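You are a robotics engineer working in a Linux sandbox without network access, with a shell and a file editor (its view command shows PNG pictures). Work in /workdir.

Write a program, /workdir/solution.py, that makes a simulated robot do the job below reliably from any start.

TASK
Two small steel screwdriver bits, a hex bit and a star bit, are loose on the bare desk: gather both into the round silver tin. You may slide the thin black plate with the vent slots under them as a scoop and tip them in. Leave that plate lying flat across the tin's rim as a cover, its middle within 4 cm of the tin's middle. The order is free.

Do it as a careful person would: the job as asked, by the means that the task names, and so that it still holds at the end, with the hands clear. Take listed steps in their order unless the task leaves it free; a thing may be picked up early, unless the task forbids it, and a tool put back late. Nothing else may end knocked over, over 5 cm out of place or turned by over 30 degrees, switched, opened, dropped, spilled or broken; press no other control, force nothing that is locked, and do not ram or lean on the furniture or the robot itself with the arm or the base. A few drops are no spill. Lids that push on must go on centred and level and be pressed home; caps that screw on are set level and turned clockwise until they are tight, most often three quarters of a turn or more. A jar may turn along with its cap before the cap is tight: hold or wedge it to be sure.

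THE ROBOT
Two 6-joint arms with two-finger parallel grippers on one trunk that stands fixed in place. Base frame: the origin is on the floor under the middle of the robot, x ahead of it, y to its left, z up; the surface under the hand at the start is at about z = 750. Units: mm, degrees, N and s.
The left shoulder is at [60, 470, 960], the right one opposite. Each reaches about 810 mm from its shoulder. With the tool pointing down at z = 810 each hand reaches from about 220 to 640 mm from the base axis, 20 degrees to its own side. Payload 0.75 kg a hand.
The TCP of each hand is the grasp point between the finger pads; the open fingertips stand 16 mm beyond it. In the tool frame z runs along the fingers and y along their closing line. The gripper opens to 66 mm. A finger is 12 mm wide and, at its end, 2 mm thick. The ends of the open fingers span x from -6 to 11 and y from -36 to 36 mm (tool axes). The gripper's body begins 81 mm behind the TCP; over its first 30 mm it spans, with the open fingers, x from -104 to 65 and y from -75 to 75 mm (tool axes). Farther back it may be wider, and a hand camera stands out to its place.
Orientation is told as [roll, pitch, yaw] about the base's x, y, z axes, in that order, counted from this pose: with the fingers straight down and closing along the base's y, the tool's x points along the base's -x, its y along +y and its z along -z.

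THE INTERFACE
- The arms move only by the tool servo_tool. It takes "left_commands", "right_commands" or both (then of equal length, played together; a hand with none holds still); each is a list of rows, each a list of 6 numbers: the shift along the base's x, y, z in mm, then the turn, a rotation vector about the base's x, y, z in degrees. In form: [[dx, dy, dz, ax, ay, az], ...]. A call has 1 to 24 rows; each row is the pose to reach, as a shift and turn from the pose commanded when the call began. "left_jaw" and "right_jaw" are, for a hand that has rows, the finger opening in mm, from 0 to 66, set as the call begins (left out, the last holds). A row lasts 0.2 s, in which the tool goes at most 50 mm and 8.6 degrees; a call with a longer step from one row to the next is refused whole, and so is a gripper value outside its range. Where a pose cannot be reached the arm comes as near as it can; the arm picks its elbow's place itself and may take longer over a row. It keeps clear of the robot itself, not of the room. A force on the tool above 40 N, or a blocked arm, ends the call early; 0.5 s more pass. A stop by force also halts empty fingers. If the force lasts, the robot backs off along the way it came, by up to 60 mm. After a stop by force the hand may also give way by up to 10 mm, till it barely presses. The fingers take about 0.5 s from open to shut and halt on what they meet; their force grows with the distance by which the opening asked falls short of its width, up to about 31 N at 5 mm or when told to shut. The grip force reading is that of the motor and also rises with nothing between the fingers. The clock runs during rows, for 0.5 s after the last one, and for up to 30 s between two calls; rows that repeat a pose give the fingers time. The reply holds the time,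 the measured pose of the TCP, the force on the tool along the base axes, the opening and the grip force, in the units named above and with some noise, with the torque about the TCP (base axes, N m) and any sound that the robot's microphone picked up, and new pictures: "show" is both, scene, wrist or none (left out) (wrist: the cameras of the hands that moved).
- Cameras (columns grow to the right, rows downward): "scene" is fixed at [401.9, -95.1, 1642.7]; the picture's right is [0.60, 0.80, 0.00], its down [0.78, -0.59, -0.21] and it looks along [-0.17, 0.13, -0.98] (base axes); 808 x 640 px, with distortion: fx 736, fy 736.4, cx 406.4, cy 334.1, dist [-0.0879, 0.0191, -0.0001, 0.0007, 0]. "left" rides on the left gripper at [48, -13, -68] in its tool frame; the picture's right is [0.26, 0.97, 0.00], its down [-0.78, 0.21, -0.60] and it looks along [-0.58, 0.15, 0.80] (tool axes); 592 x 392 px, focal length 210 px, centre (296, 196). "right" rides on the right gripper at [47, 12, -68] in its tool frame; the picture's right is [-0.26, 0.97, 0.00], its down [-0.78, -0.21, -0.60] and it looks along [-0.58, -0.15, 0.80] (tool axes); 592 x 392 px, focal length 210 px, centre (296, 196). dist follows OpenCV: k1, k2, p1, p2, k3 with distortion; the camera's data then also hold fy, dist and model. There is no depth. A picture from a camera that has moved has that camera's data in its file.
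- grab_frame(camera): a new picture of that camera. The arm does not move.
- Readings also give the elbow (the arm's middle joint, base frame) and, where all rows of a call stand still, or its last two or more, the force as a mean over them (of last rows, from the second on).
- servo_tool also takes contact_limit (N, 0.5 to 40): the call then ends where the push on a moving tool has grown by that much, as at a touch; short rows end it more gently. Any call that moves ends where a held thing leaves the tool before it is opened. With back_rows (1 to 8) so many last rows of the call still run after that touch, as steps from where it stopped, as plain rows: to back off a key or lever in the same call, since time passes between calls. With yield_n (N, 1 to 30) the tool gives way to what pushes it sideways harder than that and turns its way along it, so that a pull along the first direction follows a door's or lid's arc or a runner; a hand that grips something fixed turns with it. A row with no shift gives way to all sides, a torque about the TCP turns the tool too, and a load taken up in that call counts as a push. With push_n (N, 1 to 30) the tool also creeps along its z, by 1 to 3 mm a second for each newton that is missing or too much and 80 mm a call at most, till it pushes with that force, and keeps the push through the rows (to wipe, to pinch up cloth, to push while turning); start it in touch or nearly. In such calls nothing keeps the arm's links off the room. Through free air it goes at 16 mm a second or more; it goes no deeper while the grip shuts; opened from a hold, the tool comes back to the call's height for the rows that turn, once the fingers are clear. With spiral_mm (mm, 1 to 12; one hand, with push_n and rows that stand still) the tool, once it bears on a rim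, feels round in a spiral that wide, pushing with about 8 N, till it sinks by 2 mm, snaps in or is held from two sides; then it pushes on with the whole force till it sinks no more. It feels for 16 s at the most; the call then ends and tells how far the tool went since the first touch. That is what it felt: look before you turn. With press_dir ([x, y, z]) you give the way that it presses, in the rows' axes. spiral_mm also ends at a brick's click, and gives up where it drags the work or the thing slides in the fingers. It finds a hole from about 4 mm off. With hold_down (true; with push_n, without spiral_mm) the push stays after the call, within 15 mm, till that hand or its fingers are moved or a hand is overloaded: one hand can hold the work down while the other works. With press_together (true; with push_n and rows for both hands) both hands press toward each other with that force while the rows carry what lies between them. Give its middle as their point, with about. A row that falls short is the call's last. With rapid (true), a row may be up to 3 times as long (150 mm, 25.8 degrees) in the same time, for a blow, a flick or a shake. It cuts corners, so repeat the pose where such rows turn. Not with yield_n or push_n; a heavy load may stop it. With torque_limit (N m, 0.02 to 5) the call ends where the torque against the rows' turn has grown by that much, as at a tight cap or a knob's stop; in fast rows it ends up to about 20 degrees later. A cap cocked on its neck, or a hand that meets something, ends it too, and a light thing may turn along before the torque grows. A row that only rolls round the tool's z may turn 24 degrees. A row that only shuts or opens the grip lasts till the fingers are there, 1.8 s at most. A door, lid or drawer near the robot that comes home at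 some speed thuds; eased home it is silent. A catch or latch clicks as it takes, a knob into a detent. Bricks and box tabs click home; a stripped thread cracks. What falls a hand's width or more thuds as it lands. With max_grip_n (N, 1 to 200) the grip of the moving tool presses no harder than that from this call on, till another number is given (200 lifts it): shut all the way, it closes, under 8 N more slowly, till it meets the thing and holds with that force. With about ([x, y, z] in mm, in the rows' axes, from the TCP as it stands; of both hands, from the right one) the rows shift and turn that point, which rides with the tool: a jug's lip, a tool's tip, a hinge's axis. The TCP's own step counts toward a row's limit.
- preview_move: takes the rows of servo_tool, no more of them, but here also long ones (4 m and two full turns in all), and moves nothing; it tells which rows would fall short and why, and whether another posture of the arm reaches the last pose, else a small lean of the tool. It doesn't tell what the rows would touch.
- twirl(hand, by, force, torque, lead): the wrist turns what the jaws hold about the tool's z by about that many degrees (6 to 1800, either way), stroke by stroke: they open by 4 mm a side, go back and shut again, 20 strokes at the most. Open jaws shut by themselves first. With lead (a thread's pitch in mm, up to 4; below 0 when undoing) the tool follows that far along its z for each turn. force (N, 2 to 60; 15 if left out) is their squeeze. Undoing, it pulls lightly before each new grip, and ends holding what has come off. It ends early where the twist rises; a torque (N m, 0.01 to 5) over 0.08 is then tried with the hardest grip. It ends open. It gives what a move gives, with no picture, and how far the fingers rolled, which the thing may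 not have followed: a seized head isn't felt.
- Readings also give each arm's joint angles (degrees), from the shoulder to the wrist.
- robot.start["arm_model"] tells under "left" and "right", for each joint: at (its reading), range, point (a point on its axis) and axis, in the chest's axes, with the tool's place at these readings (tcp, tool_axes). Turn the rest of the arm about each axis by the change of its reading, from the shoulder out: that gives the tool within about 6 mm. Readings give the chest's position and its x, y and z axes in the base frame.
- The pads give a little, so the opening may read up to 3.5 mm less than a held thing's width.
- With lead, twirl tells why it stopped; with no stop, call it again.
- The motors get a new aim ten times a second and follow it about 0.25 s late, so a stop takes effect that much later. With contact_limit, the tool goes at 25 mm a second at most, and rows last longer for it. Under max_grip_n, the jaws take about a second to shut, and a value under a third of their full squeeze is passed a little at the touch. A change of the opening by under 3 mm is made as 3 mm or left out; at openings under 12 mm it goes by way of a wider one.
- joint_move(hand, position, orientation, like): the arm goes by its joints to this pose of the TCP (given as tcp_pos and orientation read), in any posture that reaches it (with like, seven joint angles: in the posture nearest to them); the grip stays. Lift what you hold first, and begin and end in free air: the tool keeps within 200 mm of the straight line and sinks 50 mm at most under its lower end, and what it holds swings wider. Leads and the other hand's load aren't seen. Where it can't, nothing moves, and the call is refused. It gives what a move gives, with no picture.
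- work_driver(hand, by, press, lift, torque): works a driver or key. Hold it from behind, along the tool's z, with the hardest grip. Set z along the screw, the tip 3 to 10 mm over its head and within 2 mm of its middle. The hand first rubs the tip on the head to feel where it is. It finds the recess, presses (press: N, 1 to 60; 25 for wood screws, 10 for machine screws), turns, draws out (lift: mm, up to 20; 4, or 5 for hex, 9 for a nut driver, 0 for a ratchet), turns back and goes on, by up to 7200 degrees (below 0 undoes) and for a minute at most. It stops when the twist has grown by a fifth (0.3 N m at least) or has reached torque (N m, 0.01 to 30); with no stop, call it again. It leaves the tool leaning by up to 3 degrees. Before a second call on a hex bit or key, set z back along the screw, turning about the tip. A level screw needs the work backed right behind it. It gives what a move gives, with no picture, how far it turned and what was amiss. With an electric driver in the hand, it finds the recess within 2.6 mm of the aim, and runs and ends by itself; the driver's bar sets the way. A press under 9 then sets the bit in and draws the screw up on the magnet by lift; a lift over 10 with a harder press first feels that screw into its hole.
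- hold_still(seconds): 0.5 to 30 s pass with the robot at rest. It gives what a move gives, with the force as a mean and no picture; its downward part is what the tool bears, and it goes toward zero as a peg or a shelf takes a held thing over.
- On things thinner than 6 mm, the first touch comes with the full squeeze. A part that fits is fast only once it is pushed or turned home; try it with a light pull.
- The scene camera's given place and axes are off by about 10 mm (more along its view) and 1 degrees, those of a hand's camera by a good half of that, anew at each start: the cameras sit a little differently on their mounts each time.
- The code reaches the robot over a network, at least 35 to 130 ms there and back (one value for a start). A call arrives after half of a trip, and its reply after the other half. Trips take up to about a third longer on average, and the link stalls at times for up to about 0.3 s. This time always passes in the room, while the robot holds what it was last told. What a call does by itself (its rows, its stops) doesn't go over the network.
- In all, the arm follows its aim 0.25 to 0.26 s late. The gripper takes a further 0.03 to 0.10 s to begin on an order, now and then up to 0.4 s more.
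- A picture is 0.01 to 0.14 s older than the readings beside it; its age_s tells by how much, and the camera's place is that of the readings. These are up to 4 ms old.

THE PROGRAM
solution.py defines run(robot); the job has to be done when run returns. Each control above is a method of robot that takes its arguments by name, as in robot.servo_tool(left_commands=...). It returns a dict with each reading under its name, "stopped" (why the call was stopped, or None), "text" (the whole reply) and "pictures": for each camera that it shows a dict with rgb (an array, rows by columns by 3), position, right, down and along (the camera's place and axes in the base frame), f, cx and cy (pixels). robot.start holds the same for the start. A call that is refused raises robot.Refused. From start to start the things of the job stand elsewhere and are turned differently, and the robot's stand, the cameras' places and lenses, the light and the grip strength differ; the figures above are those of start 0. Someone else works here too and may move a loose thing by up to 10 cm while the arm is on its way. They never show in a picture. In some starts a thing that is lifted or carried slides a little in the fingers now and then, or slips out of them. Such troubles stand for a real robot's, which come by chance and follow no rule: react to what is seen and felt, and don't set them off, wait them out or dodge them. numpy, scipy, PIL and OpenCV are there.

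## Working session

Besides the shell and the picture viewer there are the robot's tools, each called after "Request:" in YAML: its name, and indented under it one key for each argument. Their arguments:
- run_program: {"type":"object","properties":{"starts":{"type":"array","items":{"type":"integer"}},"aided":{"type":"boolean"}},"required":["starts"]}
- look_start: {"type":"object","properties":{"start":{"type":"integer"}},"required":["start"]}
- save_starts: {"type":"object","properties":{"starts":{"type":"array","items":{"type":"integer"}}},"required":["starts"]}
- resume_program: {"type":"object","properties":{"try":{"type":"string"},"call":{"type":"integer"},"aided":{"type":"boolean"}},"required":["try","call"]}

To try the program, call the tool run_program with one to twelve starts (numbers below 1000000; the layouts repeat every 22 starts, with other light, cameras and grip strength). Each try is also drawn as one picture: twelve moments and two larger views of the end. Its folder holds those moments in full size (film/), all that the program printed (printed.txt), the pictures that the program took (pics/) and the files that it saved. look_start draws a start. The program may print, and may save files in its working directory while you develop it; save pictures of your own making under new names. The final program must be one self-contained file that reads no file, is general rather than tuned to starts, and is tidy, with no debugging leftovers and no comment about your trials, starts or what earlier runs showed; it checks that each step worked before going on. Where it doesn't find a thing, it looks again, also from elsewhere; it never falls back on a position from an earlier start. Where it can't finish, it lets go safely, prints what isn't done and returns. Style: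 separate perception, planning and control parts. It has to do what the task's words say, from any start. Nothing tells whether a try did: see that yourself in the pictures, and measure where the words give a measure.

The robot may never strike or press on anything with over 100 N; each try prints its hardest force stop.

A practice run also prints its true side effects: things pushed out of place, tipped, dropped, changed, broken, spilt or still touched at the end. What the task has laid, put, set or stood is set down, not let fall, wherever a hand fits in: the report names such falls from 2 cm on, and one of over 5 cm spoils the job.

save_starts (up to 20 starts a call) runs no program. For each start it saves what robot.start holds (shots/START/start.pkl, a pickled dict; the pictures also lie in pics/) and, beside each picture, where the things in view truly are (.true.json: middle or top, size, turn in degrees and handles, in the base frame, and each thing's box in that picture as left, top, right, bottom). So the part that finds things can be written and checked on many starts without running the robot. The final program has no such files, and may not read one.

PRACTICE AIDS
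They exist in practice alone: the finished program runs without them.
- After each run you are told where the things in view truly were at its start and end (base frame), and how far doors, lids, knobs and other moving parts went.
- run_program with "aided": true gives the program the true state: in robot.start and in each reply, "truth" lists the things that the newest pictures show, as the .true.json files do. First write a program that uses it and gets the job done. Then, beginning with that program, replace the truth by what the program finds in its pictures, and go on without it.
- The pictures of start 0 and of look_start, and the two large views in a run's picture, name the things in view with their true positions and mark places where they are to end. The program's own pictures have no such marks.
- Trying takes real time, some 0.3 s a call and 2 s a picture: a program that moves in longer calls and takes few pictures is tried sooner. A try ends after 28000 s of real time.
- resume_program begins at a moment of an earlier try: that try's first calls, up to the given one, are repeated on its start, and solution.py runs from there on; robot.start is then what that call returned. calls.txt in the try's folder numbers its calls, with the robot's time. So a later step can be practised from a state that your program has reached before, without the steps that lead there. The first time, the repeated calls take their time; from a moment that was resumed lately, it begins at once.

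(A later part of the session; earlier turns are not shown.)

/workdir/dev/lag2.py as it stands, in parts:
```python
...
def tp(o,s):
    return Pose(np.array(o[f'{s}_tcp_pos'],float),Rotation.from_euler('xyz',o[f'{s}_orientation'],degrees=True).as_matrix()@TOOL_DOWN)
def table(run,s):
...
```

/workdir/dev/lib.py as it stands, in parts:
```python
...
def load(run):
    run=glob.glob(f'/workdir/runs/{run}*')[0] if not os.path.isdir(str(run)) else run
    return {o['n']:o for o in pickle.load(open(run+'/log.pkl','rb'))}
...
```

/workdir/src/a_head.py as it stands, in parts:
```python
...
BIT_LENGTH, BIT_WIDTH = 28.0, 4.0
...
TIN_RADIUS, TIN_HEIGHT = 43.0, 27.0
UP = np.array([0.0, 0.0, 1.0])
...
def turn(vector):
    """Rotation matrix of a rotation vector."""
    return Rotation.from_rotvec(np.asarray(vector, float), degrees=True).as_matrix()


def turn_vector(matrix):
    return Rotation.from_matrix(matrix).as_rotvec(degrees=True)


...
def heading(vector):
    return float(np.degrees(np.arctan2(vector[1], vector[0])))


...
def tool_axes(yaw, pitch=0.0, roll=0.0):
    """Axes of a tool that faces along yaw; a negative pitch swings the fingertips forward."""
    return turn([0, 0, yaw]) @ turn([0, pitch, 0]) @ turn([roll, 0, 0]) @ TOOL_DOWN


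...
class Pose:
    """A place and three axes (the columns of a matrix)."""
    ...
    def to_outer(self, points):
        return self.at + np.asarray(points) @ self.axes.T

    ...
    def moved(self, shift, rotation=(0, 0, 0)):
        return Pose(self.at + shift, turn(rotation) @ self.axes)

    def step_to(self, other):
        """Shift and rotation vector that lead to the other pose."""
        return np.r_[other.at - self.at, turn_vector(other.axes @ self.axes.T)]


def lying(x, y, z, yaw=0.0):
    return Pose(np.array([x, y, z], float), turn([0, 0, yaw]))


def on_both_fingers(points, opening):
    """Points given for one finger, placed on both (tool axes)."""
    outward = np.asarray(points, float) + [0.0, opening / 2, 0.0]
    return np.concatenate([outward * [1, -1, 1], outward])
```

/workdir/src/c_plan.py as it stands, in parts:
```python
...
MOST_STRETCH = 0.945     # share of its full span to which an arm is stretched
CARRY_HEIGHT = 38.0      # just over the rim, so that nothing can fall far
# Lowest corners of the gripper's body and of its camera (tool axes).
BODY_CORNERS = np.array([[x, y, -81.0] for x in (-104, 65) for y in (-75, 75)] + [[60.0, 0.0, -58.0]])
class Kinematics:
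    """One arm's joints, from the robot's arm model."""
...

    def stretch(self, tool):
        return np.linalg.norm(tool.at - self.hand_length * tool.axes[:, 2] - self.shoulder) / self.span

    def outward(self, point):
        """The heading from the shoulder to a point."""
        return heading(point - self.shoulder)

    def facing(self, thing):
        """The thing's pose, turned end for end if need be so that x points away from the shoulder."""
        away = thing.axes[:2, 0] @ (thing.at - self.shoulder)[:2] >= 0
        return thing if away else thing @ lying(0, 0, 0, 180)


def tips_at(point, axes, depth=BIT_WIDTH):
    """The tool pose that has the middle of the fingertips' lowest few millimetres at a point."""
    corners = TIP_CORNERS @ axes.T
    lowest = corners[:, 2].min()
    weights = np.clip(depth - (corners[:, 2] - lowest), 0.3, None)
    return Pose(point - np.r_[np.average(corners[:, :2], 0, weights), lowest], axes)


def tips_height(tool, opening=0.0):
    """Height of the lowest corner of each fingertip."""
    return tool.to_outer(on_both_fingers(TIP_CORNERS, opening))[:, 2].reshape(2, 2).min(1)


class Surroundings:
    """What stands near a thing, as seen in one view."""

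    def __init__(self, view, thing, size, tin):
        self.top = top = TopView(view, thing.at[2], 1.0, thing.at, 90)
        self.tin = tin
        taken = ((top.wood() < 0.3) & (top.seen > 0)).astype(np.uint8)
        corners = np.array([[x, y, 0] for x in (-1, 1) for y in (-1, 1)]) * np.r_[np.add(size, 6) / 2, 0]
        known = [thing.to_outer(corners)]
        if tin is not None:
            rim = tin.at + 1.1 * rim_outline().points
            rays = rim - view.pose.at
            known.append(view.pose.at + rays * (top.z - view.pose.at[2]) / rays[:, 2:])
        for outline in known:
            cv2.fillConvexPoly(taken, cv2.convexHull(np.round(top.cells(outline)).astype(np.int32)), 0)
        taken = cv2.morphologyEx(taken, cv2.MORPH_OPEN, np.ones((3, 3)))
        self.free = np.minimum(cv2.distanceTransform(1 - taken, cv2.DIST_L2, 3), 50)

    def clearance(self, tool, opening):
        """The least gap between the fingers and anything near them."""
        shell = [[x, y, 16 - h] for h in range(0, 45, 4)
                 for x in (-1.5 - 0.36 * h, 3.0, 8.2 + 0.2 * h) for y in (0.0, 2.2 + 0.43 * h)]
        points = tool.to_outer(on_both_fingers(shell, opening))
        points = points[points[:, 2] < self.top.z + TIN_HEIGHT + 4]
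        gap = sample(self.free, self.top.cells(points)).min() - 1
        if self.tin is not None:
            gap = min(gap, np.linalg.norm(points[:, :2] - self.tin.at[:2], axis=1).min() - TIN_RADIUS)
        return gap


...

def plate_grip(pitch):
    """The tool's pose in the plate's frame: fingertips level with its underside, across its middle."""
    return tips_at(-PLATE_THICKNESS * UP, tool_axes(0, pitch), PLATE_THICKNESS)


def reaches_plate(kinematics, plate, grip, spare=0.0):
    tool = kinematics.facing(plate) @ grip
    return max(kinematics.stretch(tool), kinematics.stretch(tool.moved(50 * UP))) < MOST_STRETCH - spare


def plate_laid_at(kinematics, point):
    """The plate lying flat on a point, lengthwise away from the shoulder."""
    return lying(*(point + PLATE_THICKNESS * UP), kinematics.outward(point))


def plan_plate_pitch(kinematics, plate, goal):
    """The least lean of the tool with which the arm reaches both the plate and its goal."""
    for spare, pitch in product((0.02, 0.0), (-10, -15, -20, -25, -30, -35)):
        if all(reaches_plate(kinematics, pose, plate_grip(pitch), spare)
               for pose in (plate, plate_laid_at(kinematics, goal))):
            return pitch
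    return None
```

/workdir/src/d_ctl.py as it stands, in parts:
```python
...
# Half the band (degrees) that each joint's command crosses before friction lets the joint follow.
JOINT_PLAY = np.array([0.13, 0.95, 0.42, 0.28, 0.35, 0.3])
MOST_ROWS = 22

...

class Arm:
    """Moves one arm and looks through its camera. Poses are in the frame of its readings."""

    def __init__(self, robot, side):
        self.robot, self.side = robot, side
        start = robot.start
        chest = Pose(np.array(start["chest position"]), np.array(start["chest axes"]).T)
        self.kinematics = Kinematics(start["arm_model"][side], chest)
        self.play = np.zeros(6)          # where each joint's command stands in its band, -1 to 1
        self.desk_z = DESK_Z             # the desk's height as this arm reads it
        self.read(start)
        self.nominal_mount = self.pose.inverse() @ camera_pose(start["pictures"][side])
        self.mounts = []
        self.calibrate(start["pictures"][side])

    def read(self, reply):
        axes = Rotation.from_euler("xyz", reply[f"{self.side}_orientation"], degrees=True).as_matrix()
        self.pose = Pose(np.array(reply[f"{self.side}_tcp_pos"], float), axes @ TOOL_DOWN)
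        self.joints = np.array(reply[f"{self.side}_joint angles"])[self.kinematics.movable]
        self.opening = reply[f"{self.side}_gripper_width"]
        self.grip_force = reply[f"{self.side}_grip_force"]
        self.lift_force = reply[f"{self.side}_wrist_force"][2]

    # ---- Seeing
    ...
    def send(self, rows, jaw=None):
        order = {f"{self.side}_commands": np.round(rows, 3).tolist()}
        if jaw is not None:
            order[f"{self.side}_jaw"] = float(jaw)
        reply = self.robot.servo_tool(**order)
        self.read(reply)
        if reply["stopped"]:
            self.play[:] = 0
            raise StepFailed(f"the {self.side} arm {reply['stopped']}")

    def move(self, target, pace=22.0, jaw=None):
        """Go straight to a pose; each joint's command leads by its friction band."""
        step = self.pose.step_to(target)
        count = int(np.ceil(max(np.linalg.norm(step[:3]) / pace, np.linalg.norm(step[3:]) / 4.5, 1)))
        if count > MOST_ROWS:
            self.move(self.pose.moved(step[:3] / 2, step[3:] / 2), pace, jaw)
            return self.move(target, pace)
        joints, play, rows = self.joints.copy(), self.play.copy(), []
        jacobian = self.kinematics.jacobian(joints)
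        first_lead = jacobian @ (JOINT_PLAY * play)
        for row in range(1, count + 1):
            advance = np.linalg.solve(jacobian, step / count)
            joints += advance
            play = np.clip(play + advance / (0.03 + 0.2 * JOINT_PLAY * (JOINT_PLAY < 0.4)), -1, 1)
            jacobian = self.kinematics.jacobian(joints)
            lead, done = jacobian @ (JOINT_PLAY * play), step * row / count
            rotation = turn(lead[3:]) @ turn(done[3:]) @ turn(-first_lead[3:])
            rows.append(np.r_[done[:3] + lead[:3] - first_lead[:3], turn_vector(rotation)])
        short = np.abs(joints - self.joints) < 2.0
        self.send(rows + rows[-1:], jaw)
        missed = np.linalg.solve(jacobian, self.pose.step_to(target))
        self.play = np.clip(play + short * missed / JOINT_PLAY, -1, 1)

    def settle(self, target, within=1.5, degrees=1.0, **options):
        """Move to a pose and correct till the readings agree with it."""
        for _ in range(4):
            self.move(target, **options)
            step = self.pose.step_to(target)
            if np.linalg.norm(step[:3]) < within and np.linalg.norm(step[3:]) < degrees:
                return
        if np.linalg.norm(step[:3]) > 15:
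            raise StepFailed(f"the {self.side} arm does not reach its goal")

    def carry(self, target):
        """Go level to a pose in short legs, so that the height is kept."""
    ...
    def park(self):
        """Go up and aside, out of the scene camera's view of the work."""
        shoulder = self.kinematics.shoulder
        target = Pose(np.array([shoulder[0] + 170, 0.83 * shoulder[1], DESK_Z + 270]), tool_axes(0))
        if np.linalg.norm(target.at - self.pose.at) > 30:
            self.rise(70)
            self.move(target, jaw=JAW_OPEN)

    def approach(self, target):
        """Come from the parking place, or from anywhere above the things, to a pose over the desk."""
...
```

```bash
cd /workdir && python3 - <<'E'
import re
p='src/c_plan.py';s=open(p).read()
a=s.index('class Surroundings:');b=s.index('def plate_grip(')
new='''def gap_to_tin(tool, opening, rim):
    """The least gap between the fingers and the tin's wall, from outside."""
    shell = [[x, y, 16 - h] for h in range(0, 48, 3)
             for x in (-1.5 - 0.36 * h, 3.0, 8.2 + 0.2 * h) for y in (0.0, 2.2 + 0.43 * h)]
    points = tool.to_outer(on_both_fingers(shell, opening))
    low = points[:, 2] < points[:, 2].min() + TIN_HEIGHT + 1
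    return np.linalg.norm(points[low, :2] - rim.at[:2], axis=1).min() - TIN_RADIUS


@dataclass
class BitGrasp:
    """A pinch across a bit's thick half or, where a finger has no room beside it, by its two ends."""
    by_ends: bool
    pitch: float
    roll: float
    spare: float
    cost: float = 0.0

    @property
    def width(self):
        return BIT_LENGTH if self.by_ends else BIT_WIDTH

    @property
    def opening(self):
        return self.width + self.spare

    def pose(self, kinematics, bit, desk_z):
        """The tool with its lower fingertip on the desk."""
        spot = bit @ (lying(0, 0, 0, 90) if self.by_ends else lying(5, 0, 0))
        axes = tool_axes(heading(kinematics.facing(spot).axes[:, 0]), self.pitch, self.roll)
        tool = tips_at(np.r_[spot.at[:2], desk_z], axes)
        return tool.moved(UP * (desk_z - tips_height(tool, self.opening).min()))


def plan_bit_grasps(kinematics, bit, desk_z, rim):
    """The grasps that are in reach; those come first that are upright, wide and clear of the tin."""
    pitches = (4, -6, -16, -26, 14, 24)
    grasps = [BitGrasp(False, *way) for way in product(pitches, (0, 5, -5, 10, -10, 15, -15), (16, 12, 9))]
    grasps += [BitGrasp(True, pitch, 0, 12) for pitch in pitches]
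    usable = []
    for grasp in grasps:
        tool = grasp.pose(kinematics, bit, desk_z)
        if kinematics.reaches(tool) and tool.to_outer(BODY_CORNERS)[:, 2].min() > desk_z + 40:
            grasp.cost = (0.15 * abs(grasp.pitch - 4) + 0.03 * abs(grasp.roll) * grasp.opening
                          + 0.3 * (16 - grasp.spare) + 9.0 * grasp.by_ends + 3.0 * kinematics.stretch(tool)
                          + 2.0 * max(0.0, 5 - gap_to_tin(tool, grasp.opening, rim)))
            usable.append(grasp)
    return sorted(usable, key=lambda grasp: grasp.cost)


def over_tin_floor(rim, axes, aside):
    """The tool in the tin, with the fingers well clear of its wall."""
    shift = (aside * axes[:, 1] + 10 * axes[:, 2]) * [1, 1, 0]
    return tips_at(rim.at + shift + (RELEASE_HEIGHT - TIN_HEIGHT) * UP, axes)


def plan_tin_visit(kinematics, rim, axes):
    """Tool axes that reach into the tin: the given ones if they do, else the most upright."""
    options = [axes] + [tool_axes(kinematics.outward(rim.at), pitch) for pitch in range(0, -41, -5)]
    return next((axes for axes in options if kinematics.reaches(over_tin_floor(rim, axes, 0))), None)


'''
s=s[:a]+new+s[b:]
a=s.index('def reaches_plate(');b=s.index('def plate_laid_at(')
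s=s[:a]+s[b:]
s=s.replace('''        if all(reaches_plate(kinematics, pose, plate_grip(pitch), spare)
''','''        if all(kinematics.reaches(kinematics.facing(pose) @ plate_grip(pitch), spare)
''')
s=s.replace('''    def outward(self, point):''','''    def reaches(self, tool, spare=0.0):
        """Whether the arm gets to a pose and to the room above it."""
        return max(self.stretch(tool), self.stretch(tool.moved(55 * UP))) < MOST_STRETCH - spare

    def outward(self, point):''')
s=s.replace('''CARRY_HEIGHT = 38.0      # just over the rim, so that nothing can fall far
''','''CARRY_HEIGHT = 40.0      # just over the rim, so that nothing can fall far
RELEASE_HEIGHT = 8.0     # just over what already lies in the tin
''')
open(p,'w').write(s)

p='src/d_ctl.py';s=open(p).read()
s=s.replace('''JOINT_PLAY = np.array([0.13, 0.95, 0.42, 0.28, 0.35, 0.3])
''','''JOINT_BAND = np.array([0.13, 1.1, 0.45, 0.28, 0.35, 0.3])
# The least turn of each joint that is worth crossing the band for.
JOINT_STEP = np.array([0.03, 0.03, 0.05, 0.09, 0.09, 0.12])
''')
s=s.replace('''        self.play = np.zeros(6)          # where each joint's command stands in its band, -1 to 1
''','''        self.band = JOINT_BAND.copy()
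        self.lead = np.zeros(6)          # how far each joint's command stands from the middle of its band
''')
s=s.replace("            self.play[:] = 0\n","            self.lead[:] = 0\n")
a=s.index('    def move(self');b=s.index('    def settle(')
s=s[:a]+'''    def move(self, target, pace=22.0, jaw=None, free=True):
        """Go straight to a pose; each joint's command leads by its friction band."""
        step = self.pose.step_to(target)
        count = int(np.ceil(max(np.linalg.norm(step[:3]) / pace, np.linalg.norm(step[3:]) / 4.5, 1)))
        if count > MOST_ROWS:
            self.move(self.pose.moved(step[:3] / 2, step[3:] / 2), pace, jaw)
            return self.move(target, pace)
        travel, lead, rows = np.zeros(6), self.lead, []
        jacobian = self.kinematics.jacobian(self.joints)
        first = jacobian @ lead
        for row in range(1, count + 1):
            advance = np.linalg.solve(jacobian, step / count)
            travel += advance
            lead = np.clip(lead + self.band * advance / JOINT_STEP, -self.band, self.band)
            jacobian = self.kinematics.jacobian(self.joints + travel)
            ahead, done = jacobian @ lead, step * row / count
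            rotation = turn(ahead[3:]) @ turn(done[3:]) @ turn(-first[3:])
            rows.append(np.r_[done[:3] + ahead[:3] - first[:3], turn_vector(rotation)])
        self.send(rows + rows[-1:], jaw)
        self.learn_friction(travel, lead, np.linalg.solve(jacobian, self.pose.step_to(target)), free)

    def learn_friction(self, travel, lead, missed, free):
        """A joint that has moved is at the edge of its band; one that turned back shows the band's width."""
        way = np.sign(travel - missed) * (np.abs(travel - missed) > 2 * JOINT_STEP)
        if free and np.abs(travel).max() < 8:
            turned_back = (way * self.lead < -0.9 * self.band) & (way * lead > 0.9 * self.band)
            self.band = np.clip(self.band + 0.25 * turned_back * way * missed, 0.5 * JOINT_BAND, 1.8 * JOINT_BAND)
        self.lead = np.where(way != 0, way * self.band, np.clip(lead + missed, -self.band, self.band))

'''+s[b:]
open(p,'w').write(s)
E
cat > dev/e_move.py <<'E'
def run(robot):
    rng=np.random.default_rng(1)
    for side,spots in (("left",[(416,50,0,4),(350,130,-90,-20)]),("right",[(446,-140,0,4)])):
        for a in ("left","right"):
            pass
        arms=globals().setdefault('_arms',None) or {s:Arm(robot,s) for s in ("left","right")}
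        globals()['_arms']=arms
        for a in arms.values(): a.park()
        arm=arms[side]
        for x,y,yaw,p in spots:
            T=Pose(np.array([x,y,880.]),tool_axes(yaw,p));arm.approach(T)
            for k in range(3):
                for d in ([3,-4,-20],[-1,1,-10],[0,0,-1.5],[0,0,-1.5],[0,0,-1.5],[0,0,-1.5],[1,2,0],[-2,0,0],[-1,1,36]):
                    T=T.moved(np.array(d,float));arm.move(T,pace=12)
                note(arm.band*100)
E
cat > dev/rec.py <<'E'


# ---- development recorder
import pickle as _pickle
np.set_printoptions(precision=1, suppress=True, linewidth=200)
_LOG = []
_OUT = open("trace.txt", "w")
def note(*words):
    print("   #", *words, file=_OUT)
_print = print
def print(*w, **k):
    _print(*w, **k)
    if not k: _print("   #!!", *w, file=_OUT)
class _Rec:
    def __init__(s, r): s._r = r; s.start = r.start; s.Refused = r.Refused; s.n = 0; _LOG.append(dict(r.start, n=0, kind="start"))
    def __getattr__(s, name):
        def f(**k):
            s.n += 1
            o = getattr(s._r, name)(**k)
            _LOG.append(dict(o, n=s.n, kind=name, args=k))
            if name == "grab_frame": print(f"{s.n:3d} picture {k['camera']}", file=_OUT)
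            elif name == "servo_tool":
                h = "left" if "left_commands" in k else "right"; r = k[h + "_commands"]
                print(f"{s.n:3d} {h[0]} t{o['time']:.0f} p{np.array(o[h+'_tcp_pos'])} o{np.array(o[h+'_orientation'])} Fz{o[h+'_wrist_force'][2]} w{o[h+'_gripper_width']} g{o[h+'_grip_force']:.0f} {o['stopped'] or ''} {o.get('sound') or ''}", file=_OUT)
            return o
        return f
_look = Arm.look
def _look2(self, *a, **k):
    v = _look(self, *a, **k); _LOG[-1].update(cam=(v.pose.at, v.pose.axes), tool=(self.pose.at, self.pose.axes), opening=self.opening, desk_z=self.desk_z, side=self.side, mounts=len(self.mounts)); return v
Arm.look = _look2
_move = Arm.move
def _move2(self, target, *a, **k):
    _move(self, target, *a, **k); e = target.step_to(self.pose); _LOG[-1].update(err=e)
    print("        err", e, file=_OUT)
Arm.move = _move2
def _fmt(r):
    if isinstance(r, list): return "[" + "; ".join(_fmt(x) for x in r[:5]) + "]"
    if isinstance(r, Pose): return f"{r.at} y{heading(r.axes[:,0]):.0f}" + (f" n{np.degrees(r.axes[:2,2])}" if r.axes[2,2] < 0.99999 else "")
    if isinstance(r, Sighting): return f"{_fmt(r.pose)} s{r.score:.2f}"
    if isinstance(r, Fit): return f"{_fmt(r.pose)} {r.matched.sum()}/{r.seen.sum()}"
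    if isinstance(r, BitGrasp): return f"G(e{int(r.by_ends)} p{r.pitch} r{r.roll} o{r.opening} c{r.cost:.1f})"
    return str(r)
def _spy(name, first=False):
    f = globals().get(name)
    if f is None: return
    def g(*a, **k):
        r = f(*a, **k); note(name, _fmt(r[:1] if first else r))
        _LOG[-1].setdefault("spy", []).append((name, _fmt(r), [(x.at, x.axes) if isinstance(x, Pose) else x for x in a if not isinstance(x, (View, Kinematics))]))
        return r
    globals()[name] = g
for _n in "find_bits find_tin fit_rim find_plate fit_plate count_bits_in_tin plan_plate_pitch tips_unlevel".split(): _spy(_n)
_spy("plan_bit_grasps", True)
_run = run
def run(robot):
    try: _run(_Rec(robot))
    finally:
        _OUT.close(); _pickle.dump(_LOG, open("log.pkl", "wb"))
E
cat > build.sh <<'E'
#!/bin/bash
# build.sh [final | experiment files...]
cd /workdir
cat src/a_head.py src/b_per.py src/c_plan.py src/d_ctl.py src/e_job.py > solution.py
[ "$1" = final ] || cat "$@" dev/rec.py < /dev/null >> solution.py
python3 -m py_compile solution.py
E
./build.sh dev/e_move.py
```

```text
(no output)
```

Request:
run_program:
  starts: [0,1]
  aided: true

```text
start 0: the program ran to its end; ended at 116 s after 93 calls; force stops 0; side effects: none; picture: runs/007_start0/film.png
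truly, at the start (base frame, mm): hex bit middle [446.0, -140.0, 752.0], turned -90.0 degrees; screw tin middle [394.0, -24.0, 764.0], turned 93.0 degrees; star bit middle [416.0, 50.0, 752.0], turned -90.0 degrees; memory cover middle [350.0, 130.0, 751.0], turned -90.0 degrees; stickered netbook right touchpad button middle [459.0, 181.0, 775.0], slid to -0.0 (shut 0.0, open 1.0); stickered netbook left touchpad button middle [452.0, 221.0, 775.0], slid to -0.0 (shut 0.0, open 1.0); stickered netbook lid middle [548.0, 218.0, 782.0], turned to -0.0 degrees (shut 0.0, open 115.0); stickered netbook top cover middle [543.0, 217.0, 765.0], turned -80.0 degrees; stickered netbook middle [555.0, 219.0, 762.0], turned -80.0 degrees; rubber pad middle [381.0, 4.0, 753.0], turned 178.0 degrees; plain netbook right touchpad button middle [304.0, 393.0, 775.0], slid to -0.0 (shut 0.0, open 1.0); plain netbook power button middle [478.0, 389.0, 776.0], slid to -0.0 (shut 0.0, open 1.0); dusting brush middle [418.0, -231.0, 756.0], turned 23.0 degrees; toothbrush middle [442.0, -283.0, 756.0], turned 21.0 degrees; plain netbook left touchpad button middle [285.0, 428.0, 775.0], slid to -0.0 (shut 0.0, open 1.0); plain netbook top cover middle [365.0, 449.0, 765.0], turned -61.0 degrees
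truly, at the end (base frame, mm): hex bit middle [446.0, -140.0, 752.0], turned -90.0 degrees; screw tin middle [394.0, -24.0, 764.0], turned 93.0 degrees; star bit middle [416.0, 50.0, 752.0], turned -90.0 degrees; memory cover middle [350.0, 130.0, 751.0], turned -90.0 degrees; dusting brush middle [418.0, -231.0, 756.0], turned 23.0 degrees; case screw middle [415.0, -1.0, 753.0], turned 104.0 degrees; toothbrush middle [442.0, -283.0, 756.0], turned 21.0 degrees; rubber pad middle [381.0, 4.0, 753.0], turned 178.0 degrees; long flat screwdriver middle [484.0, -316.0, 763.0], turned 30.0 degrees; charging plug middle [636.0, -210.0, 756.0], turned 8.0 degrees; plain netbook left touchpad button middle [285.0, 428.0, 775.0], slid to -0.0 (shut 0.0, open 1.0); plain netbook right touchpad button middle [304.0, 393.0, 775.0], slid to -0.0 (shut 0.0, open 1.0); plain netbook top cover middle [365.0, 449.0, 765.0], turned -61.0 degrees; plain netbook middle [370.0, 452.0, 761.0], turned -61.0 degrees; power supply switch middle [771.0, -147.0, 837.0], turned to -12.0 degrees (shut -12.0, open 12.0); stickered netbook right touchpad button middle [459.0, 181.0, 775.0], slid to -0.0 (shut 0.0, open 1.0)
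truly, parts that move: stickered netbook right touchpad button slides from 0 (shut) to 1 (open) mm: -0 at the start, -0 to -0 on the way, -0 at the end; stickered netbook left touchpad button slides from 0 (shut) to 1 (open) mm: -0 at the start, -0 to -0 on the way, -0 at the end; stickered netbook lid turns from 0 (shut) to 115 (open) degrees: -0 at the start, -0 to -0 on the way, -0 at the end; plain netbook right touchpad button slides from 0 (shut) to 1 (open) mm: -0 at the start, -0 to -0 on the way, -0 at the end; plain netbook power button slides from 0 (shut) to 1 (open) mm: -0 at the start, -0 to -0 on the way, -0 at the end; plain netbook left touchpad button slides from 0 (shut) to 1 (open) mm: -0 at the start, -0 to -0 on the way, -0 at the end; plain netbook lid turns from 0 (shut) to 115 (open) degrees: 134.3 at the start, 134.3 to 134.3 on the way, 134.3 at the end; power supply switch turns from -12 (shut) to 12 (open) degrees: -12 at the start, -12 to -12 on the way, -12 at the end

start 1: the program ran to its end; ended at 116 s after 93 calls; force stops 0; side effects: none; picture: runs/007_start1/film.png
truly, at the start (base frame, mm): hex bit middle [446.0, -140.0, 752.0], turned -90.0 degrees; screw tin middle [391.0, -50.0, 764.0], turned 45.0 degrees; star bit middle [416.0, 50.0, 752.0], turned -90.0 degrees; memory cover middle [350.0, 130.0, 751.0], turned -90.0 degrees; stickered netbook right touchpad button middle [459.0, 181.0, 775.0], slid to -0.0 (shut 0.0, open 1.0); stickered netbook left touchpad button middle [452.0, 221.0, 775.0], slid to -0.0 (shut 0.0, open 1.0); rubber pad middle [403.0, -22.0, 753.0], turned 131.0 degrees; stickered netbook lid middle [548.0, 218.0, 782.0], turned to -0.0 degrees (shut 0.0, open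 115.0); dusting brush middle [418.0, -231.0, 756.0], turned 23.0 degrees; stickered netbook top cover middle [543.0, 217.0, 765.0], turned -80.0 degrees; stickered netbook middle [555.0, 219.0, 762.0], turned -80.0 degrees; toothbrush middle [442.0, -283.0, 756.0], turned 21.0 degrees; plain netbook right touchpad button middle [304.0, 393.0, 775.0], slid to -0.0 (shut 0.0, open 1.0); plain netbook left touchpad button middle [285.0, 428.0, 775.0], slid to -0.0 (shut 0.0, open 1.0); long flat screwdriver middle [484.0, -316.0, 763.0], turned 30.0 degrees; plain netbook top cover middle [365.0, 449.0, 765.0], turned -61.0 degrees
truly, at the end (base frame, mm): hex bit middle [446.0, -140.0, 752.0], turned -90.0 degrees; screw tin middle [391.0, -50.0, 764.0], turned 45.0 degrees; star bit middle [416.0, 50.0, 752.0], turned -90.0 degrees; memory cover middle [350.0, 130.0, 751.0], turned -90.0 degrees; dusting brush middle [418.0, -231.0, 756.0], turned 23.0 degrees; case screw middle [422.0, -50.0, 753.0], turned 57.0 degrees; case screw middle [405.0, -30.0, 753.0], turned 16.0 degrees; rubber pad middle [403.0, -22.0, 753.0], turned 131.0 degrees; toothbrush middle [442.0, -283.0, 756.0], turned 21.0 degrees; long flat screwdriver middle [484.0, -316.0, 763.0], turned 30.0 degrees; charging plug middle [636.0, -210.0, 756.0], turned 8.0 degrees; plain netbook left touchpad button middle [285.0, 428.0, 775.0], slid to -0.0 (shut 0.0, open 1.0); plain netbook right touchpad button middle [304.0, 393.0, 775.0], slid to -0.0 (shut 0.0, open 1.0); plain netbook top cover middle [365.0, 449.0, 765.0], turned -61.0 degrees; plain netbook middle [370.0, 452.0, 761.0], turned -61.0 degrees; power supply switch middle [771.0, -147.0, 837.0], turned to -12.0 degrees (shut -12.0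, open 12.0)
truly, parts that move: stickered netbook right touchpad button slides from 0 (shut) to 1 (open) mm: -0 at the start, -0 to -0 on the way, -0 at the end; stickered netbook left touchpad button slides from 0 (shut) to 1 (open) mm: -0 at the start, -0 to -0 on the way, -0 at the end; stickered netbook lid turns from 0 (shut) to 115 (open) degrees: -0 at the start, -0 to -0 on the way, -0 at the end; plain netbook right touchpad button slides from 0 (shut) to 1 (open) mm: -0 at the start, -0 to -0 on the way, -0 at the end; plain netbook left touchpad button slides from 0 (shut) to 1 (open) mm: -0 at the start, -0 to -0 on the way, -0 at the end; plain netbook lid turns from 0 (shut) to 115 (open) degrees: 134.3 at the start, 134.3 to 134.3 on the way, 134.3 at the end; power supply switch turns from -12 (shut) to 12 (open) degrees: -12 at the start, -12 to -12 on the way, -12 at the end; voltage dial turns from 0 (shut) to 240 (open) degrees: 0 at the start, 0 to 0 on the way, 0 at the end
```

```bash
cd /workdir && cat > /tmp/a.py <<'E'
exec(open('/workdir/dev/lib.py').read())
for r in sys.argv[1:]:
    L=load(r);E=np.array([o['err'] for o in L.values() if 'err' in o])
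    idx=[n for n,o in L.items() if 'err' in o]
    # the last 27 moves of each block
    blocks=[i for i,n in enumerate(idx) if abs(np.array(L[n]['args'].get('left_commands',L[n]['args'].get('right_commands')))[-1][2])>0]
    txt=open(glob.glob(f'/workdir/runs/{r}*')[0]+'/trace.txt').read().split('\n')
    ends=[];c=0
    for l in txt:
        if l.strip().startswith('err'):c+=1
        if l.strip().startswith('#'):ends.append(c);print(l)
    B=np.array([E[e-9:e] for e in ends])
    print('rms per kind\n',np.sqrt((B**2).mean(0)));print('z',B[:,:,2])
E
python3 /tmp/a.py 007_start0 007_start1
```

```text
   # [ 12.6 124.   28.2  15.6  18.2  30.1]
   # [ 10.2 129.5  23.9  14.   17.5  15. ]
   # [ 10.2 137.5  22.5  14.   17.5  15. ]
   # [  6.5 111.3  34.2  14.   17.5  15. ]
   # [ 10.4 108.8  38.1  14.   20.3  18.4]
   # [ 11.9 105.3  43.9  14.   23.1  15. ]
   # [ 16.9 113.1  33.3  14.8  17.8  15.6]
   # [ 15.  122.7  31.   14.   17.5  15. ]
   # [ 14.1 118.8  34.   14.   20.6  15. ]
rms per kind
 [[0.6 0.8 1.3 0.2 0.2 0.2]
 [0.6 0.9 1.6 0.2 0.2 0.3]
 [0.8 1.1 1.5 0.3 0.2 0.4]
 [0.6 0.7 1.  0.2 0.2 0.3]
 [1.  1.2 5.7 0.5 0.4 0.1]
 [0.8 0.8 1.3 0.2 0.1 0.2]
 [1.2 0.6 1.2 0.2 0.2 0.2]
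 [1.6 0.7 1.8 0.3 0.3 0.1]
 [1.2 0.8 2.1 0.3 0.3 0.2]]
z [[ 0.9  0.6 -1.2 -1.8  0.1 -2.5  3.1  2.7 -1.6]
 [-0.5  2.7 -3.1  1.4  1.6 -0.6 -0.4  1.8 -2. ]
 [ 1.7 -2.  -0.7  0.5 16.9 -2.2  0.6  2.4 -2.8]
 [ 1.   1.1 -1.1  0.8  0.1  0.1 -0.1  2.2 -3.6]
 [-1.6  2.   0.5 -0.7 -0.2 -0.4 -0.5  1.8 -1.4]
 [ 0.4  0.6 -1.7  0.1  0.4  1.3 -0.9  1.8 -1.3]
 [-0.3  0.2 -0.1  0.1 -1.   1.3  0.3 -1.  -0.4]
 [ 2.8 -1.9  2.1 -1.2  0.3  0.1 -1.1  0.1 -2.8]
 [ 0.5 -1.3 -0.8 -0.5  2.2  0.2 -1.   1.3  1. ]]
   # [ 8.4 99.4 37.6 19.8 26.6 15. ]
   # [  9.2 135.4  22.5  14.   17.5  15. ]
   # [ 12.6 146.   38.1  14.   18.1  15. ]
   # [ 12.2 123.8  35.6  14.   23.3  15.5]
   # [  9.8 115.2  39.1  14.   33.4  15. ]
   # [  7.8 116.   41.7  14.   23.   15. ]
   # [ 13.1 122.4  33.4  14.   31.2  18.9]
   # [  7.2 132.5  37.6  14.   20.9  17.9]
   # [ 12.7 140.2  40.1  14.   17.5  21.1]
rms per kind
 [[1.5 1.3 4.4 0.5 0.5 0.3]
 [0.7 0.8 1.  0.2 0.2 0.1]
 [0.5 0.9 1.6 0.2 0.2 0.2]
 [0.8 0.5 1.1 0.2 0.2 0.1]
 [1.3 1.3 6.3 0.5 0.6 0.2]
 [1.3 1.3 5.4 0.6 0.4 0.2]
 [0.8 1.8 1.4 0.3 0.2 0.1]
 [1.7 0.8 1.4 0.3 0.2 0.1]
 [0.9 1.1 1.6 0.2 0.2 0.2]]
z [[ -2.6  -2.1   2.8  -0.3 -18.1 -13.9  -0.2   0.2  -1. ]
 [ 12.3  -1.2   0.3   2.   -2.7   0.5   1.6   0.    1.7]
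 [  1.3   0.2  -2.    1.8   3.5  -7.8  -1.6   2.2   0.3]
 [ -0.1  -1.2  -0.8   0.6   0.6  -1.7   3.3   1.6  -3.2]
 [ -2.2   1.    0.3   0.   -0.3   0.9  -0.4   1.5  -2.6]
 [ -0.3   0.4   0.   -0.7   0.1   1.7  -0.2   0.6  -0.6]
 [  1.2   0.4  -0.6   0.6  -0.6  -0.4  -0.1  -2.    0.6]
 [ -0.2   0.8  -0.9   1.   -0.9  -1.6  -1.4   1.9   1.1]
 [ -2.1  -0.2  -2.8   1.4  -1.8  -1.2   0.   -0.1   0.3]]
```

```bash
cd /workdir && cat > /tmp/a.py <<'E'
import sys;sys.path.insert(0,'/workdir/dev')
from lag2 import *
import matplotlib; matplotlib.use('Agg')
import matplotlib.pyplot as plt
E
python3 /tmp/a.py; cat > /tmp/a.py <<'E'
import sys;sys.path.insert(0,'/workdir/dev')
from lag2 import *
R=table('/workdir/runs/007_start1','left')
P0=None;l0=None
for r in R[:32]:
    if P0 is not None:
        dq=np.linalg.solve(r['J'],P0.step_to(r['P']))
        print(f"{r['n']:3d}",'dq',dq,'lag',r['lag'],'F',r['F'])
    P0=r['P']
E
python3 /tmp/a.py
```

```text
  3 dq [ 7.68 130.06 -219.14  3.92 92.84 13.50] lag [ 0.21  1.94 -3.59  0.12  2.28  0.23] F [-20.5, 23.5, -4.6]
  4 dq [ 0.06  1.31  1.87 -0.43 -4.04 -0.87] lag [ 0.23  1.22 -1.18 -0.30  0.62 -0.11] F [3.9, -5.0, 6.5]
  5 dq [ 0.15  1.95  0.87  0.27 -2.64  0.27] lag [ 0.13  1.18 -1.62  0.03  0.76  0.27] F [-6.3, 8.6, 4.0]
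  6 dq [-0.20  0.17  1.51  0.04 -2.30 -0.30] lag [-0.01  1.14 -1.96 -0.34  1.42  0.15] F [7.4, -8.8, 3.9]
  7 dq [ 0.18  0.06 -0.77 -0.46  1.22  0.38] lag [ 0.12  1.26 -3.07 -0.12  1.84  0.16] F [-17.3, 19.5, -1.5]
  8 dq [-0.02 -0.09  1.07  0.34 -1.35 -0.12] lag [-0.11  1.47 -2.28  0.37  1.50 -0.43] F [6.8, -7.9, 4.5]
  9 dq [-0.02  2.65 -1.22  0.29  0.78 -0.66] lag [-0.13  1.60 -2.93  0.05  1.70  0.10] F [-20.2, 23.1, 0.5]
 10 dq [-0.07 -0.37  0.14 -0.48 -0.42  0.84] lag [-0.10 -1.36 -1.44 -0.25  1.02  0.23] F [22.1, -26.3, -3.2]
 11 dq [-0.11 -1.64  0.43  0.10 -0.12 -0.55] lag [-0.17 -1.56 -1.07  0.18  0.78 -0.06] F [21.9, -25.4, -2.9]
 12 dq [-0.05 -0.53  0.93  0.09 -0.35  0.12] lag [ 0.12 -1.70 -0.78  0.17  0.48  0.14] F [23.1, -24.6, -2.3]
 13 dq [ 0.13 -1.58 -3.73  0.09  4.87  0.32] lag [ 0.13 -1.74 -1.85 -0.04  1.33  0.27] F [-0.8, 3.0, -8.9]
 14 dq [ 0.03  0.68 -0.01 -0.02 -2.30  0.08] lag [ 0.15  1.45 -1.71 -0.32  1.39  0.08] F [4.4, -3.8, 6.8]
 15 dq [ 0.10  1.89  1.03 -0.35 -0.56 -0.18] lag [ 0.08  1.02 -1.16 -0.05  0.83 -0.06] F [5.4, -5.6, 5.2]
 16 dq [-0.00 -0.01  0.03  0.55 -0.33 -0.19] lag [-0.16 -1.83 -0.78  0.06  0.48  0.12] F [10.7, -13.7, -4.0]
 17 dq [-0.15 -0.25  0.42 -0.09 -0.67  0.15] lag [-0.06 -1.66 -0.71 -0.42  0.61  0.26] F [21.3, -26.5, -1.8]
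 18 dq [ 0.08  0.07  1.08 -0.53 -0.55  0.11] lag [ 0.11  1.20 -1.57 -0.08  1.07  0.13] F [-7.2, 8.5, 1.5]
 19 dq [ 0.07  0.38 -1.06  0.28  0.65  0.06] lag [ 0.06  1.15 -2.13  0.25  1.06 -0.18] F [-19.8, 23.4, -1.4]
 20 dq [-0.25 -0.27  0.29  0.30 -0.79 -0.50] lag [-0.14 -1.59 -1.06  0.00  0.90 -0.07] F [21.6, -25.3, -2.6]
 21 dq [ 0.13 -0.19  0.68 -0.47 -0.11  0.19] lag [ 0.05 -1.84 -0.57 -0.07  0.86  0.25] F [22.3, -24.6, -2.5]
 22 dq [ 0.01 -1.65 -4.12  0.31  6.14  0.69] lag [ 0.05 -1.92 -0.91  0.11  0.61 -0.04] F [-2.7, 3.2, -9.7]
 23 dq [ 0.01  1.31  1.45  0.04 -3.37 -0.55] lag [ 0.08  1.51 -1.57 -0.13  1.07 -0.18] F [5.8, -5.7, 6.5]
 24 dq [ 0.02  0.92  0.41 -0.03 -0.84 -0.05] lag [ 0.10  1.49 -1.52 -0.23  0.95  0.05] F [1.7, -2.0, 5.5]
 25 dq [-0.01  0.40 -0.03  0.02 -0.08 -0.03] lag [ 0.14  1.24 -1.44 -0.32  0.77  0.27] F [-3.0, 3.0, 4.7]
 26 dq [-0.00 -0.05 -0.37 -0.17  0.00  0.04] lag [ 0.17 -1.98 -0.92 -0.23  0.39  0.37] F [-2.6, 2.3, -7.2]
 27 dq [-0.02 -0.55  0.99 -0.00 -0.89  0.45] lag [ 0.24 -1.43 -0.82 -0.02  0.70  0.01] F [10.5, -10.3, -4.7]
 28 dq [ 0.21  1.63 -0.56 -0.08  0.52 -0.53] lag [ 0.08  0.77 -1.02  0.15  0.46 -0.13] F [-17.9, 21.6, 0.0]
 29 dq [-0.23 -0.67  0.05  0.22 -0.52 -0.03] lag [-0.23 -2.39  0.10  0.07  0.01 -0.15] F [13.8, -15.2, -4.7]
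 30 dq [-0.03 -1.18  1.50 -0.02 -0.74 -0.04] lag [-0.10 -2.06 -0.10 -0.05  0.37  0.12] F [22.2, -26.7, -3.5]
 31 dq [-0.02 -1.52 -3.69 -0.06  5.70  0.36] lag [ 0.10 -1.87 -1.17 -0.16  0.86  0.23] F [-2.8, 3.7, -8.6]
 32 dq [-13.01 -19.40 23.17 30.93  3.71 -120.53] lag [ 0.58 -2.01  1.33 -1.20 -2.11  0.84] F [14.3, -13.2, -0.5]
 33 dq [ 1.08  4.64  4.59  0.42 -9.65 -1.84] lag [ 0.82  0.58  1.06 -1.19 -2.34  1.05] F [3.2, -1.2, 6.7]Traceback (most recent call last):
  File "/tmp/a.py", line 3, in <module>
    import matplotlib; matplotlib.use('Agg')
    ^^^^^^^^^^^^^^^^^
ModuleNotFoundError: No module named 'matplotlib'
```

```bash
cd /workdir && cat > dev/lag3.py <<'E'
import sys;sys.path.insert(0,'/workdir/dev')
from lag2 import *
def fk(kin,q,R0):
    f=lying(0,0,0)
    for a,p,an in zip(kin.axes,kin.points,q-kin.rest):
        R=turn(a*an);f=f@Pose(p-R@p,R)
    return f@Pose(kin.tcp,R0)
def data(run,s):
    L=pickle.load(open(run+'/log.pkl','rb'));st=L[0]
    kin=Kinematics(st['arm_model'][s],Pose(np.array(st['chest position']),np.array(st['chest axes']).T))
    R0=np.array(st['arm_model'][s]['tool_axes']).T;R0=Rotation.from_matrix(R0).as_matrix()
    C=tp(st,s);out=[]
    def ik(P,q):
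        for _ in range(5):q=q+np.linalg.solve(kin.jacobian(q),fk(kin,q,R0).step_to(P))
        return q
    for o in L[1:]:
        if o['kind']!='servo_tool' or s+'_commands' not in o['args']:continue
        r=np.array(o['args'][s+'_commands'][-1]);C=C.moved(r[:3],r[3:])
        q=np.array(o[s+'_joint angles'])[kin.movable];P=tp(o,s);J=kin.jacobian(q)
        w=np.r_[np.array(o[s+'_wrist_force'])*180/np.pi/1000,o[s+'_ft_torque']]
        out.append(dict(C=C,P=P,q=ik(P,q),tau=J.T@w,n=o['n'],fk=fk(kin,q,R0).step_to(P)))
    return out,ik,kin,R0
if __name__=='__main__':
  for run,s in [('007_start0','left'),('007_start0','right'),('007_start1','left'),('007_start1','right'),('006_start0','left')]:
    D,ik,kin,R0=data('/workdir/runs/'+run,s)
    tau=np.array([d['tau'] for d in D]);Q=np.array([d['q'] for d in D])
    th2=np.radians(Q[:,1]);th3=np.radians(Q[:,1]+Q[:,2])
    def model(x,full=False):
        lag=np.array([ik(Pose(d['C'].at+x[:3],d['C'].axes@turn(x[3:6])),d['q'])-d['q'] for d in D])
        res=[];co=[]
        for j in range(6):
            A=[-tau[:,j]]
            if j==1:A+=[np.sin(th2+0.05),np.sin(th3)]
            if j==2:A+=[np.sin(th3)]
            if j==4:A+=[np.ones(len(D))]
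            A=np.array(A).T;c=np.linalg.lstsq(A,lag[:,j],rcond=None)[0];res.append(lag[:,j]-A@c);co.append(c)
        return (np.array(res),co) if full else np.r_[np.ravel(res),x[:6]*0.02]
    x=least_squares(model,np.zeros(6),max_nfev=6,diff_step=None).x;res,co=model(x,True)
    print(run,s,'offset',x,'rms',res.std(1));print('   coef',co);print('   |tau| 85%',np.percentile(np.abs(tau),85,axis=0),'med',np.median(np.abs(tau),axis=0),'fk err',np.abs([d['fk'] for d in D]).max(0))
E
python3 dev/lag3.py
```

```text
007_start0 left offset [ 0.17 -0.36 10.39  0.90 -0.93  0.04] rms [ 0.13  0.92  0.32  0.21  0.27  0.26]
   coef [array([ 0.17]), array([ 0.15, -0.56, -1.17]), array([ 0.09, -0.44]), array([ 0.13]), array([-0.01,  0.18]), array([-0.79])]
   |tau| 85% [ 0.69  3.75  5.58  0.44  4.71  0.06] med [ 0.38  2.55  3.40  0.26  1.31  0.03] fk err [ 0.58  0.79  0.84  0.13  0.15  0.13]
007_start0 right offset [ 6.64  4.88  5.78 -2.40 -2.69 -0.04] rms [ 0.12  0.91  0.30  0.21  0.26  0.22]
   coef [array([ 0.27]), array([ 0.19, -0.12, -1.00]), array([ 0.08, -0.10]), array([-0.13]), array([-0.03, -2.77]), array([ 1.25])]
   |tau| 85% [ 0.66  2.97  6.16  0.26  4.01  0.05] med [ 0.38  2.15  2.80  0.16  0.89  0.03] fk err [ 0.78  0.53  0.62  0.10  0.13  0.10]
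007_start1 left offset [ 0.06 -0.58 11.58  1.09 -0.89  0.12] rms [ 0.15  1.12  0.47  0.22  0.37  0.25]
   coef [array([ 0.10]), array([ 0.16, -0.68, -1.37]), array([ 0.10, -0.40]), array([ 0.10]), array([-0.04,  0.25]), array([-0.66])]
   |tau| 85% [ 0.60  4.00  7.55  0.42  5.70  0.08] med [ 0.30  2.83  3.28  0.20  1.21  0.03] fk err [ 0.50  0.58  0.64  0.13  0.13  0.12]
007_start1 right offset [ 4.47  3.20 14.63 -1.76 -1.67 -0.05] rms [ 0.10  0.90  0.29  0.17  0.26  0.17]
   coef [array([ 0.27]), array([ 0.24,  0.12, -1.05]), array([ 0.11, -1.55]), array([ 0.08]), array([-0.05, -0.12]), array([ 1.38])]
   |tau| 85% [ 0.52  3.03  5.42  0.31  3.49  0.07] med [ 0.37  2.04  2.15  0.18  0.63  0.03] fk err [ 0.44  0.81  0.60  0.10  0.12  0.10]
006_start0 left offset [ 0.61 -0.61 11.02  0.94 -0.94 -0.01] rms [ 0.12  0.88  0.27  0.25  0.32  0.27]
   coef [array([ 0.06]), array([ 0.21, -0.08, -1.33]), array([ 0.08, -0.58]), array([ 0.19]), array([ 0.01,  0.18]), array([ 1.13])]
   |tau| 85% [ 0.83  4.13  6.14  0.36  4.26  0.08] med [ 0.40  2.10  3.49  0.16  1.95  0.04] fk err [ 0.85  0.56  0.74  0.12  0.16  0.13]
```

```bash
cd /workdir && python3 - <<'E'
s=open('dev/lag3.py').read()
s=s.replace("""        out.append(dict(C=C,P=P,q=ik(P,q),tau=J.T@w,""","""        w[3:]+=np.cross(-float(sys.argv[1])/1000*P.axes[:,2],o[s+'_wrist_force'])
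        out.append(dict(C=C,P=P,q=ik(P,q),tau=J.T@w,""")
s=s.replace("('007_start1','left'),('007_start1','right'),('006_start0','left')","('007_start1','left')")
open('dev/lag3.py','w').write(s)
E
python3 dev/lag3.py 200;  python3 dev/lag3.py 150
```

```text
007_start0 left offset [-0.18  0.27  7.87  0.83 -0.83 -0.04] rms [ 0.11  0.16  0.22  0.20  0.20  0.26]
   coef [array([ 0.28]), array([ 0.39, -0.80, -0.77]), array([ 0.23,  0.01]), array([ 1.07]), array([ 0.52, -0.17]), array([-0.76])]
   |tau| 85% [ 0.60  3.66  2.25  0.11  0.43  0.06] med [ 0.33  2.10  1.73  0.08  0.40  0.03] fk err [ 0.58  0.79  0.84  0.13  0.15  0.13]
007_start0 right offset [ 1.35  0.96  5.13 -1.34 -1.26 -0.02] rms [ 0.11  0.15  0.24  0.15  0.22  0.22]
   coef [array([ 0.29]), array([ 0.38, -0.74, -0.63]), array([ 0.23,  0.08]), array([ 1.25]), array([ 0.54, -1.10]), array([ 1.23])]
   |tau| 85% [ 0.62  3.77  1.96  0.13  0.36  0.05] med [ 0.37  2.26  1.64  0.09  0.33  0.03] fk err [ 0.78  0.53  0.62  0.10  0.13  0.10]
007_start1 left offset [-0.43  0.29  7.70  0.98 -0.75  0.00] rms [ 0.14  0.26  0.49  0.19  0.34  0.25]
   coef [array([ 0.24]), array([ 0.42, -0.81, -0.87]), array([ 0.20,  0.27]), array([ 1.30]), array([ 0.60, -0.33]), array([-0.88])]
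   |tau| 85% [ 0.49  4.13  2.32  0.12  0.33  0.07] med [ 0.26  2.37  1.80  0.09  0.31  0.03] fk err [ 0.50  0.58  0.64  0.13  0.13  0.12]
007_start0 left offset [-0.25  0.41  6.85  0.81 -0.79 -0.07] rms [ 0.11  0.29  0.22  0.20  0.27  0.26]
   coef [array([ 0.29]), array([ 0.43, -0.85, -0.73]), array([ 0.17,  0.11]), array([ 0.78]), array([ 0.07, -0.37]), array([-0.79])]
   |tau| 85% [ 0.59  2.92  2.82  0.15  1.18  0.07] med [ 0.34  2.04  2.28  0.09  0.29  0.03] fk err [ 0.58  0.79  0.84  0.13  0.15  0.13]
007_start0 right offset [-0.46 -0.44  0.70 -1.12 -0.99  0.01] rms [ 0.11  0.25  0.25  0.16  0.26  0.22]
   coef [array([ 0.30]), array([ 0.44, -0.45, -0.76]), array([ 0.16,  0.87]), array([ 1.05]), array([ 0.01, -1.62]), array([ 1.22])]
   |tau| 85% [ 0.63  2.94  2.81  0.13  0.77  0.05] med [ 0.37  2.19  1.98  0.07  0.31  0.03] fk err [ 0.78  0.53  0.62  0.10  0.13  0.10]
007_start1 left offset [-0.32  0.13  7.37  1.01 -0.73 -0.01] rms [ 0.15  0.40  0.45  0.20  0.37  0.25]
   coef [array([ 0.23]), array([ 0.46, -0.86, -0.83]), array([ 0.17,  0.18]), array([ 1.02]), array([-0.09, -0.37]), array([-0.86])]
   |tau| 85% [ 0.47  3.48  2.87  0.15  1.18  0.07] med [ 0.26  2.39  2.35  0.07  0.26  0.03] fk err [ 0.50  0.58  0.64  0.13  0.13  0.12]
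```

```bash
cd /workdir && python3 - <<'E'
p='src/d_ctl.py';s=open(p).read()
s=s.replace('''JOINT_BAND = np.array([0.13, 1.1, 0.45, 0.28, 0.35, 0.3])
''','''JOINT_BAND = np.array([0.12, 1.2, 0.4, 0.18, 0.22, 0.2])
JOINT_GIVE = np.array([0.27, 0.40, 0.22])    # degrees per N m, of the three large joints
SHOULDER_DROOP = 0.0027                      # degrees per mm of reach
''')
s=s.replace('''        self.lift_force = reply[f"{self.side}_wrist_force"][2]
''','''        self.force = np.array(reply[f"{self.side}_wrist_force"], float)
''')
a=s.index('    def move(self');b=s.index('    def settle(')
s=s[:a]+'''    def move(self, target, pace=22.0, jaw=None):
        """Go straight to a pose; each joint's command leads by its friction band and its droop."""
        step = self.pose.step_to(target)
        count = int(np.ceil(max(np.linalg.norm(step[:3]) / pace, np.linalg.norm(step[3:]) / 4.5, 1)))
        if count > MOST_ROWS:
            self.move(self.pose.moved(step[:3] / 2, step[3:] / 2), pace, jaw)
            return self.move(target, pace)
        travel, lead, rows = np.zeros(6), self.lead, []
        jacobian = self.kinematics.jacobian(self.joints)
        first = command_offset(jacobian, lead)
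        for row in range(1, count + 1):
            advance = np.linalg.solve(jacobian, step / count)
            travel += advance
            lead = np.clip(lead + self.band * advance / JOINT_STEP, -self.band, self.band)
            jacobian = self.kinematics.jacobian(self.joints + travel)
            ahead, done = command_offset(jacobian, lead), step * row / count
            rotation = turn(ahead[3:]) @ turn(done[3:]) @ turn(-first[3:])
            rows.append(np.r_[done[:3] + ahead[:3] - first[:3], turn_vector(rotation)])
        self.send(rows + rows[-1:], jaw)
        missed = np.linalg.solve(jacobian, self.pose.step_to(target))
        self.feel_friction(lead, travel, missed)

    def feel_friction(self, lead, travel, missed):
        """Reckon where the wrist's joints stand in their bands; the large joints tell it by their torque."""
        moved = travel - missed
        self.lead = np.where(np.abs(moved) > 0.2, np.sign(moved) * self.band,
                             np.clip(lead + missed, -self.band, self.band))
        felt = -JOINT_GIVE * self.kinematics.torques(self.joints, self.pose, self.force)
        band = self.band[:3]
        slid = (moved[:3] * np.sign(felt) > 0.5) & (np.abs(missed[:3]) < 0.4)
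        band += 0.4 * slid * (np.abs(felt) - band)
        self.lead[:3] = np.where(np.abs(np.abs(felt) - band) < 0.15 * band, np.sign(felt) * band, felt)

'''+s[b:]
s=s.replace('''class Arm:''','''def command_offset(jacobian, lead):
    """How far the commanded pose must lie from the wanted one."""
    reach = np.degrees(np.linalg.norm(jacobian[:2, 0]))
    return jacobian @ lead - SHOULDER_DROOP * reach * jacobian[:, 1]


class Arm:''')
open(p,'w').write(s)
p='src/c_plan.py';s=open(p).read()
s=s.replace('''    def stretch(self, tool):''','''    def torques(self, joints, tool, force):
        """The torques (N m) of the three large joints that a force at the wrist stands for."""
        wrench = np.r_[np.degrees(force), np.cross(force, self.hand_length * tool.axes[:, 2])]
        return wrench @ self.jacobian(joints)[:, :3] / 1000

    def stretch(self, tool):''')
open(p,'w').write(s)
E
cat > dev/e_move.py <<'E'
def run(robot):
    arms={s:Arm(robot,s) for s in ("left","right")}
    for side,spots in (("left",[(416,50,0,4),(350,130,-90,-20)]),("right",[(446,-140,0,4)])):
        for a in arms.values(): a.park()
        arm=arms[side]
        for x,y,yaw,p in spots:
            T=Pose(np.array([x,y,880.]),tool_axes(yaw,p));arm.approach(T)
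            for k in range(3):
                for d in ([3,-4,-20],[-1,1,-10],[0,0,-10],None,None,None,[1,2,0],[-2,0,0],[-1,1,49]):
                    T=T.moved(np.array(d or [0,0,-3],float));arm.move(T if d else arm.pose.moved(-3*UP),pace=12)
                note(arm.band*100)
E
./build.sh dev/e_move.py
cat > dev/mv.py <<'E'
exec(open('/workdir/dev/lib.py').read())
for r in sys.argv[1:]:
    L=load(r);E=np.array([o['err'] for o in L.values() if 'err' in o])
    txt=open(glob.glob(f'/workdir/runs/{r}*')[0]+'/trace.txt').read().split('\n')
    ends=[];c=0;b=[]
    for l in txt:
        if l.strip().startswith('err'):c+=1
        if l.strip().startswith('#'):ends.append(c);b.append(l)
    print(b[2::3])
    B=np.array([E[e-9:e] for e in ends])
    print('rms per kind\n',np.sqrt((B**2).mean(0)).T);print('z',B[:,:,2]);print('first',E[:4,:3].tolist())
E
```

```text
(no output)
```

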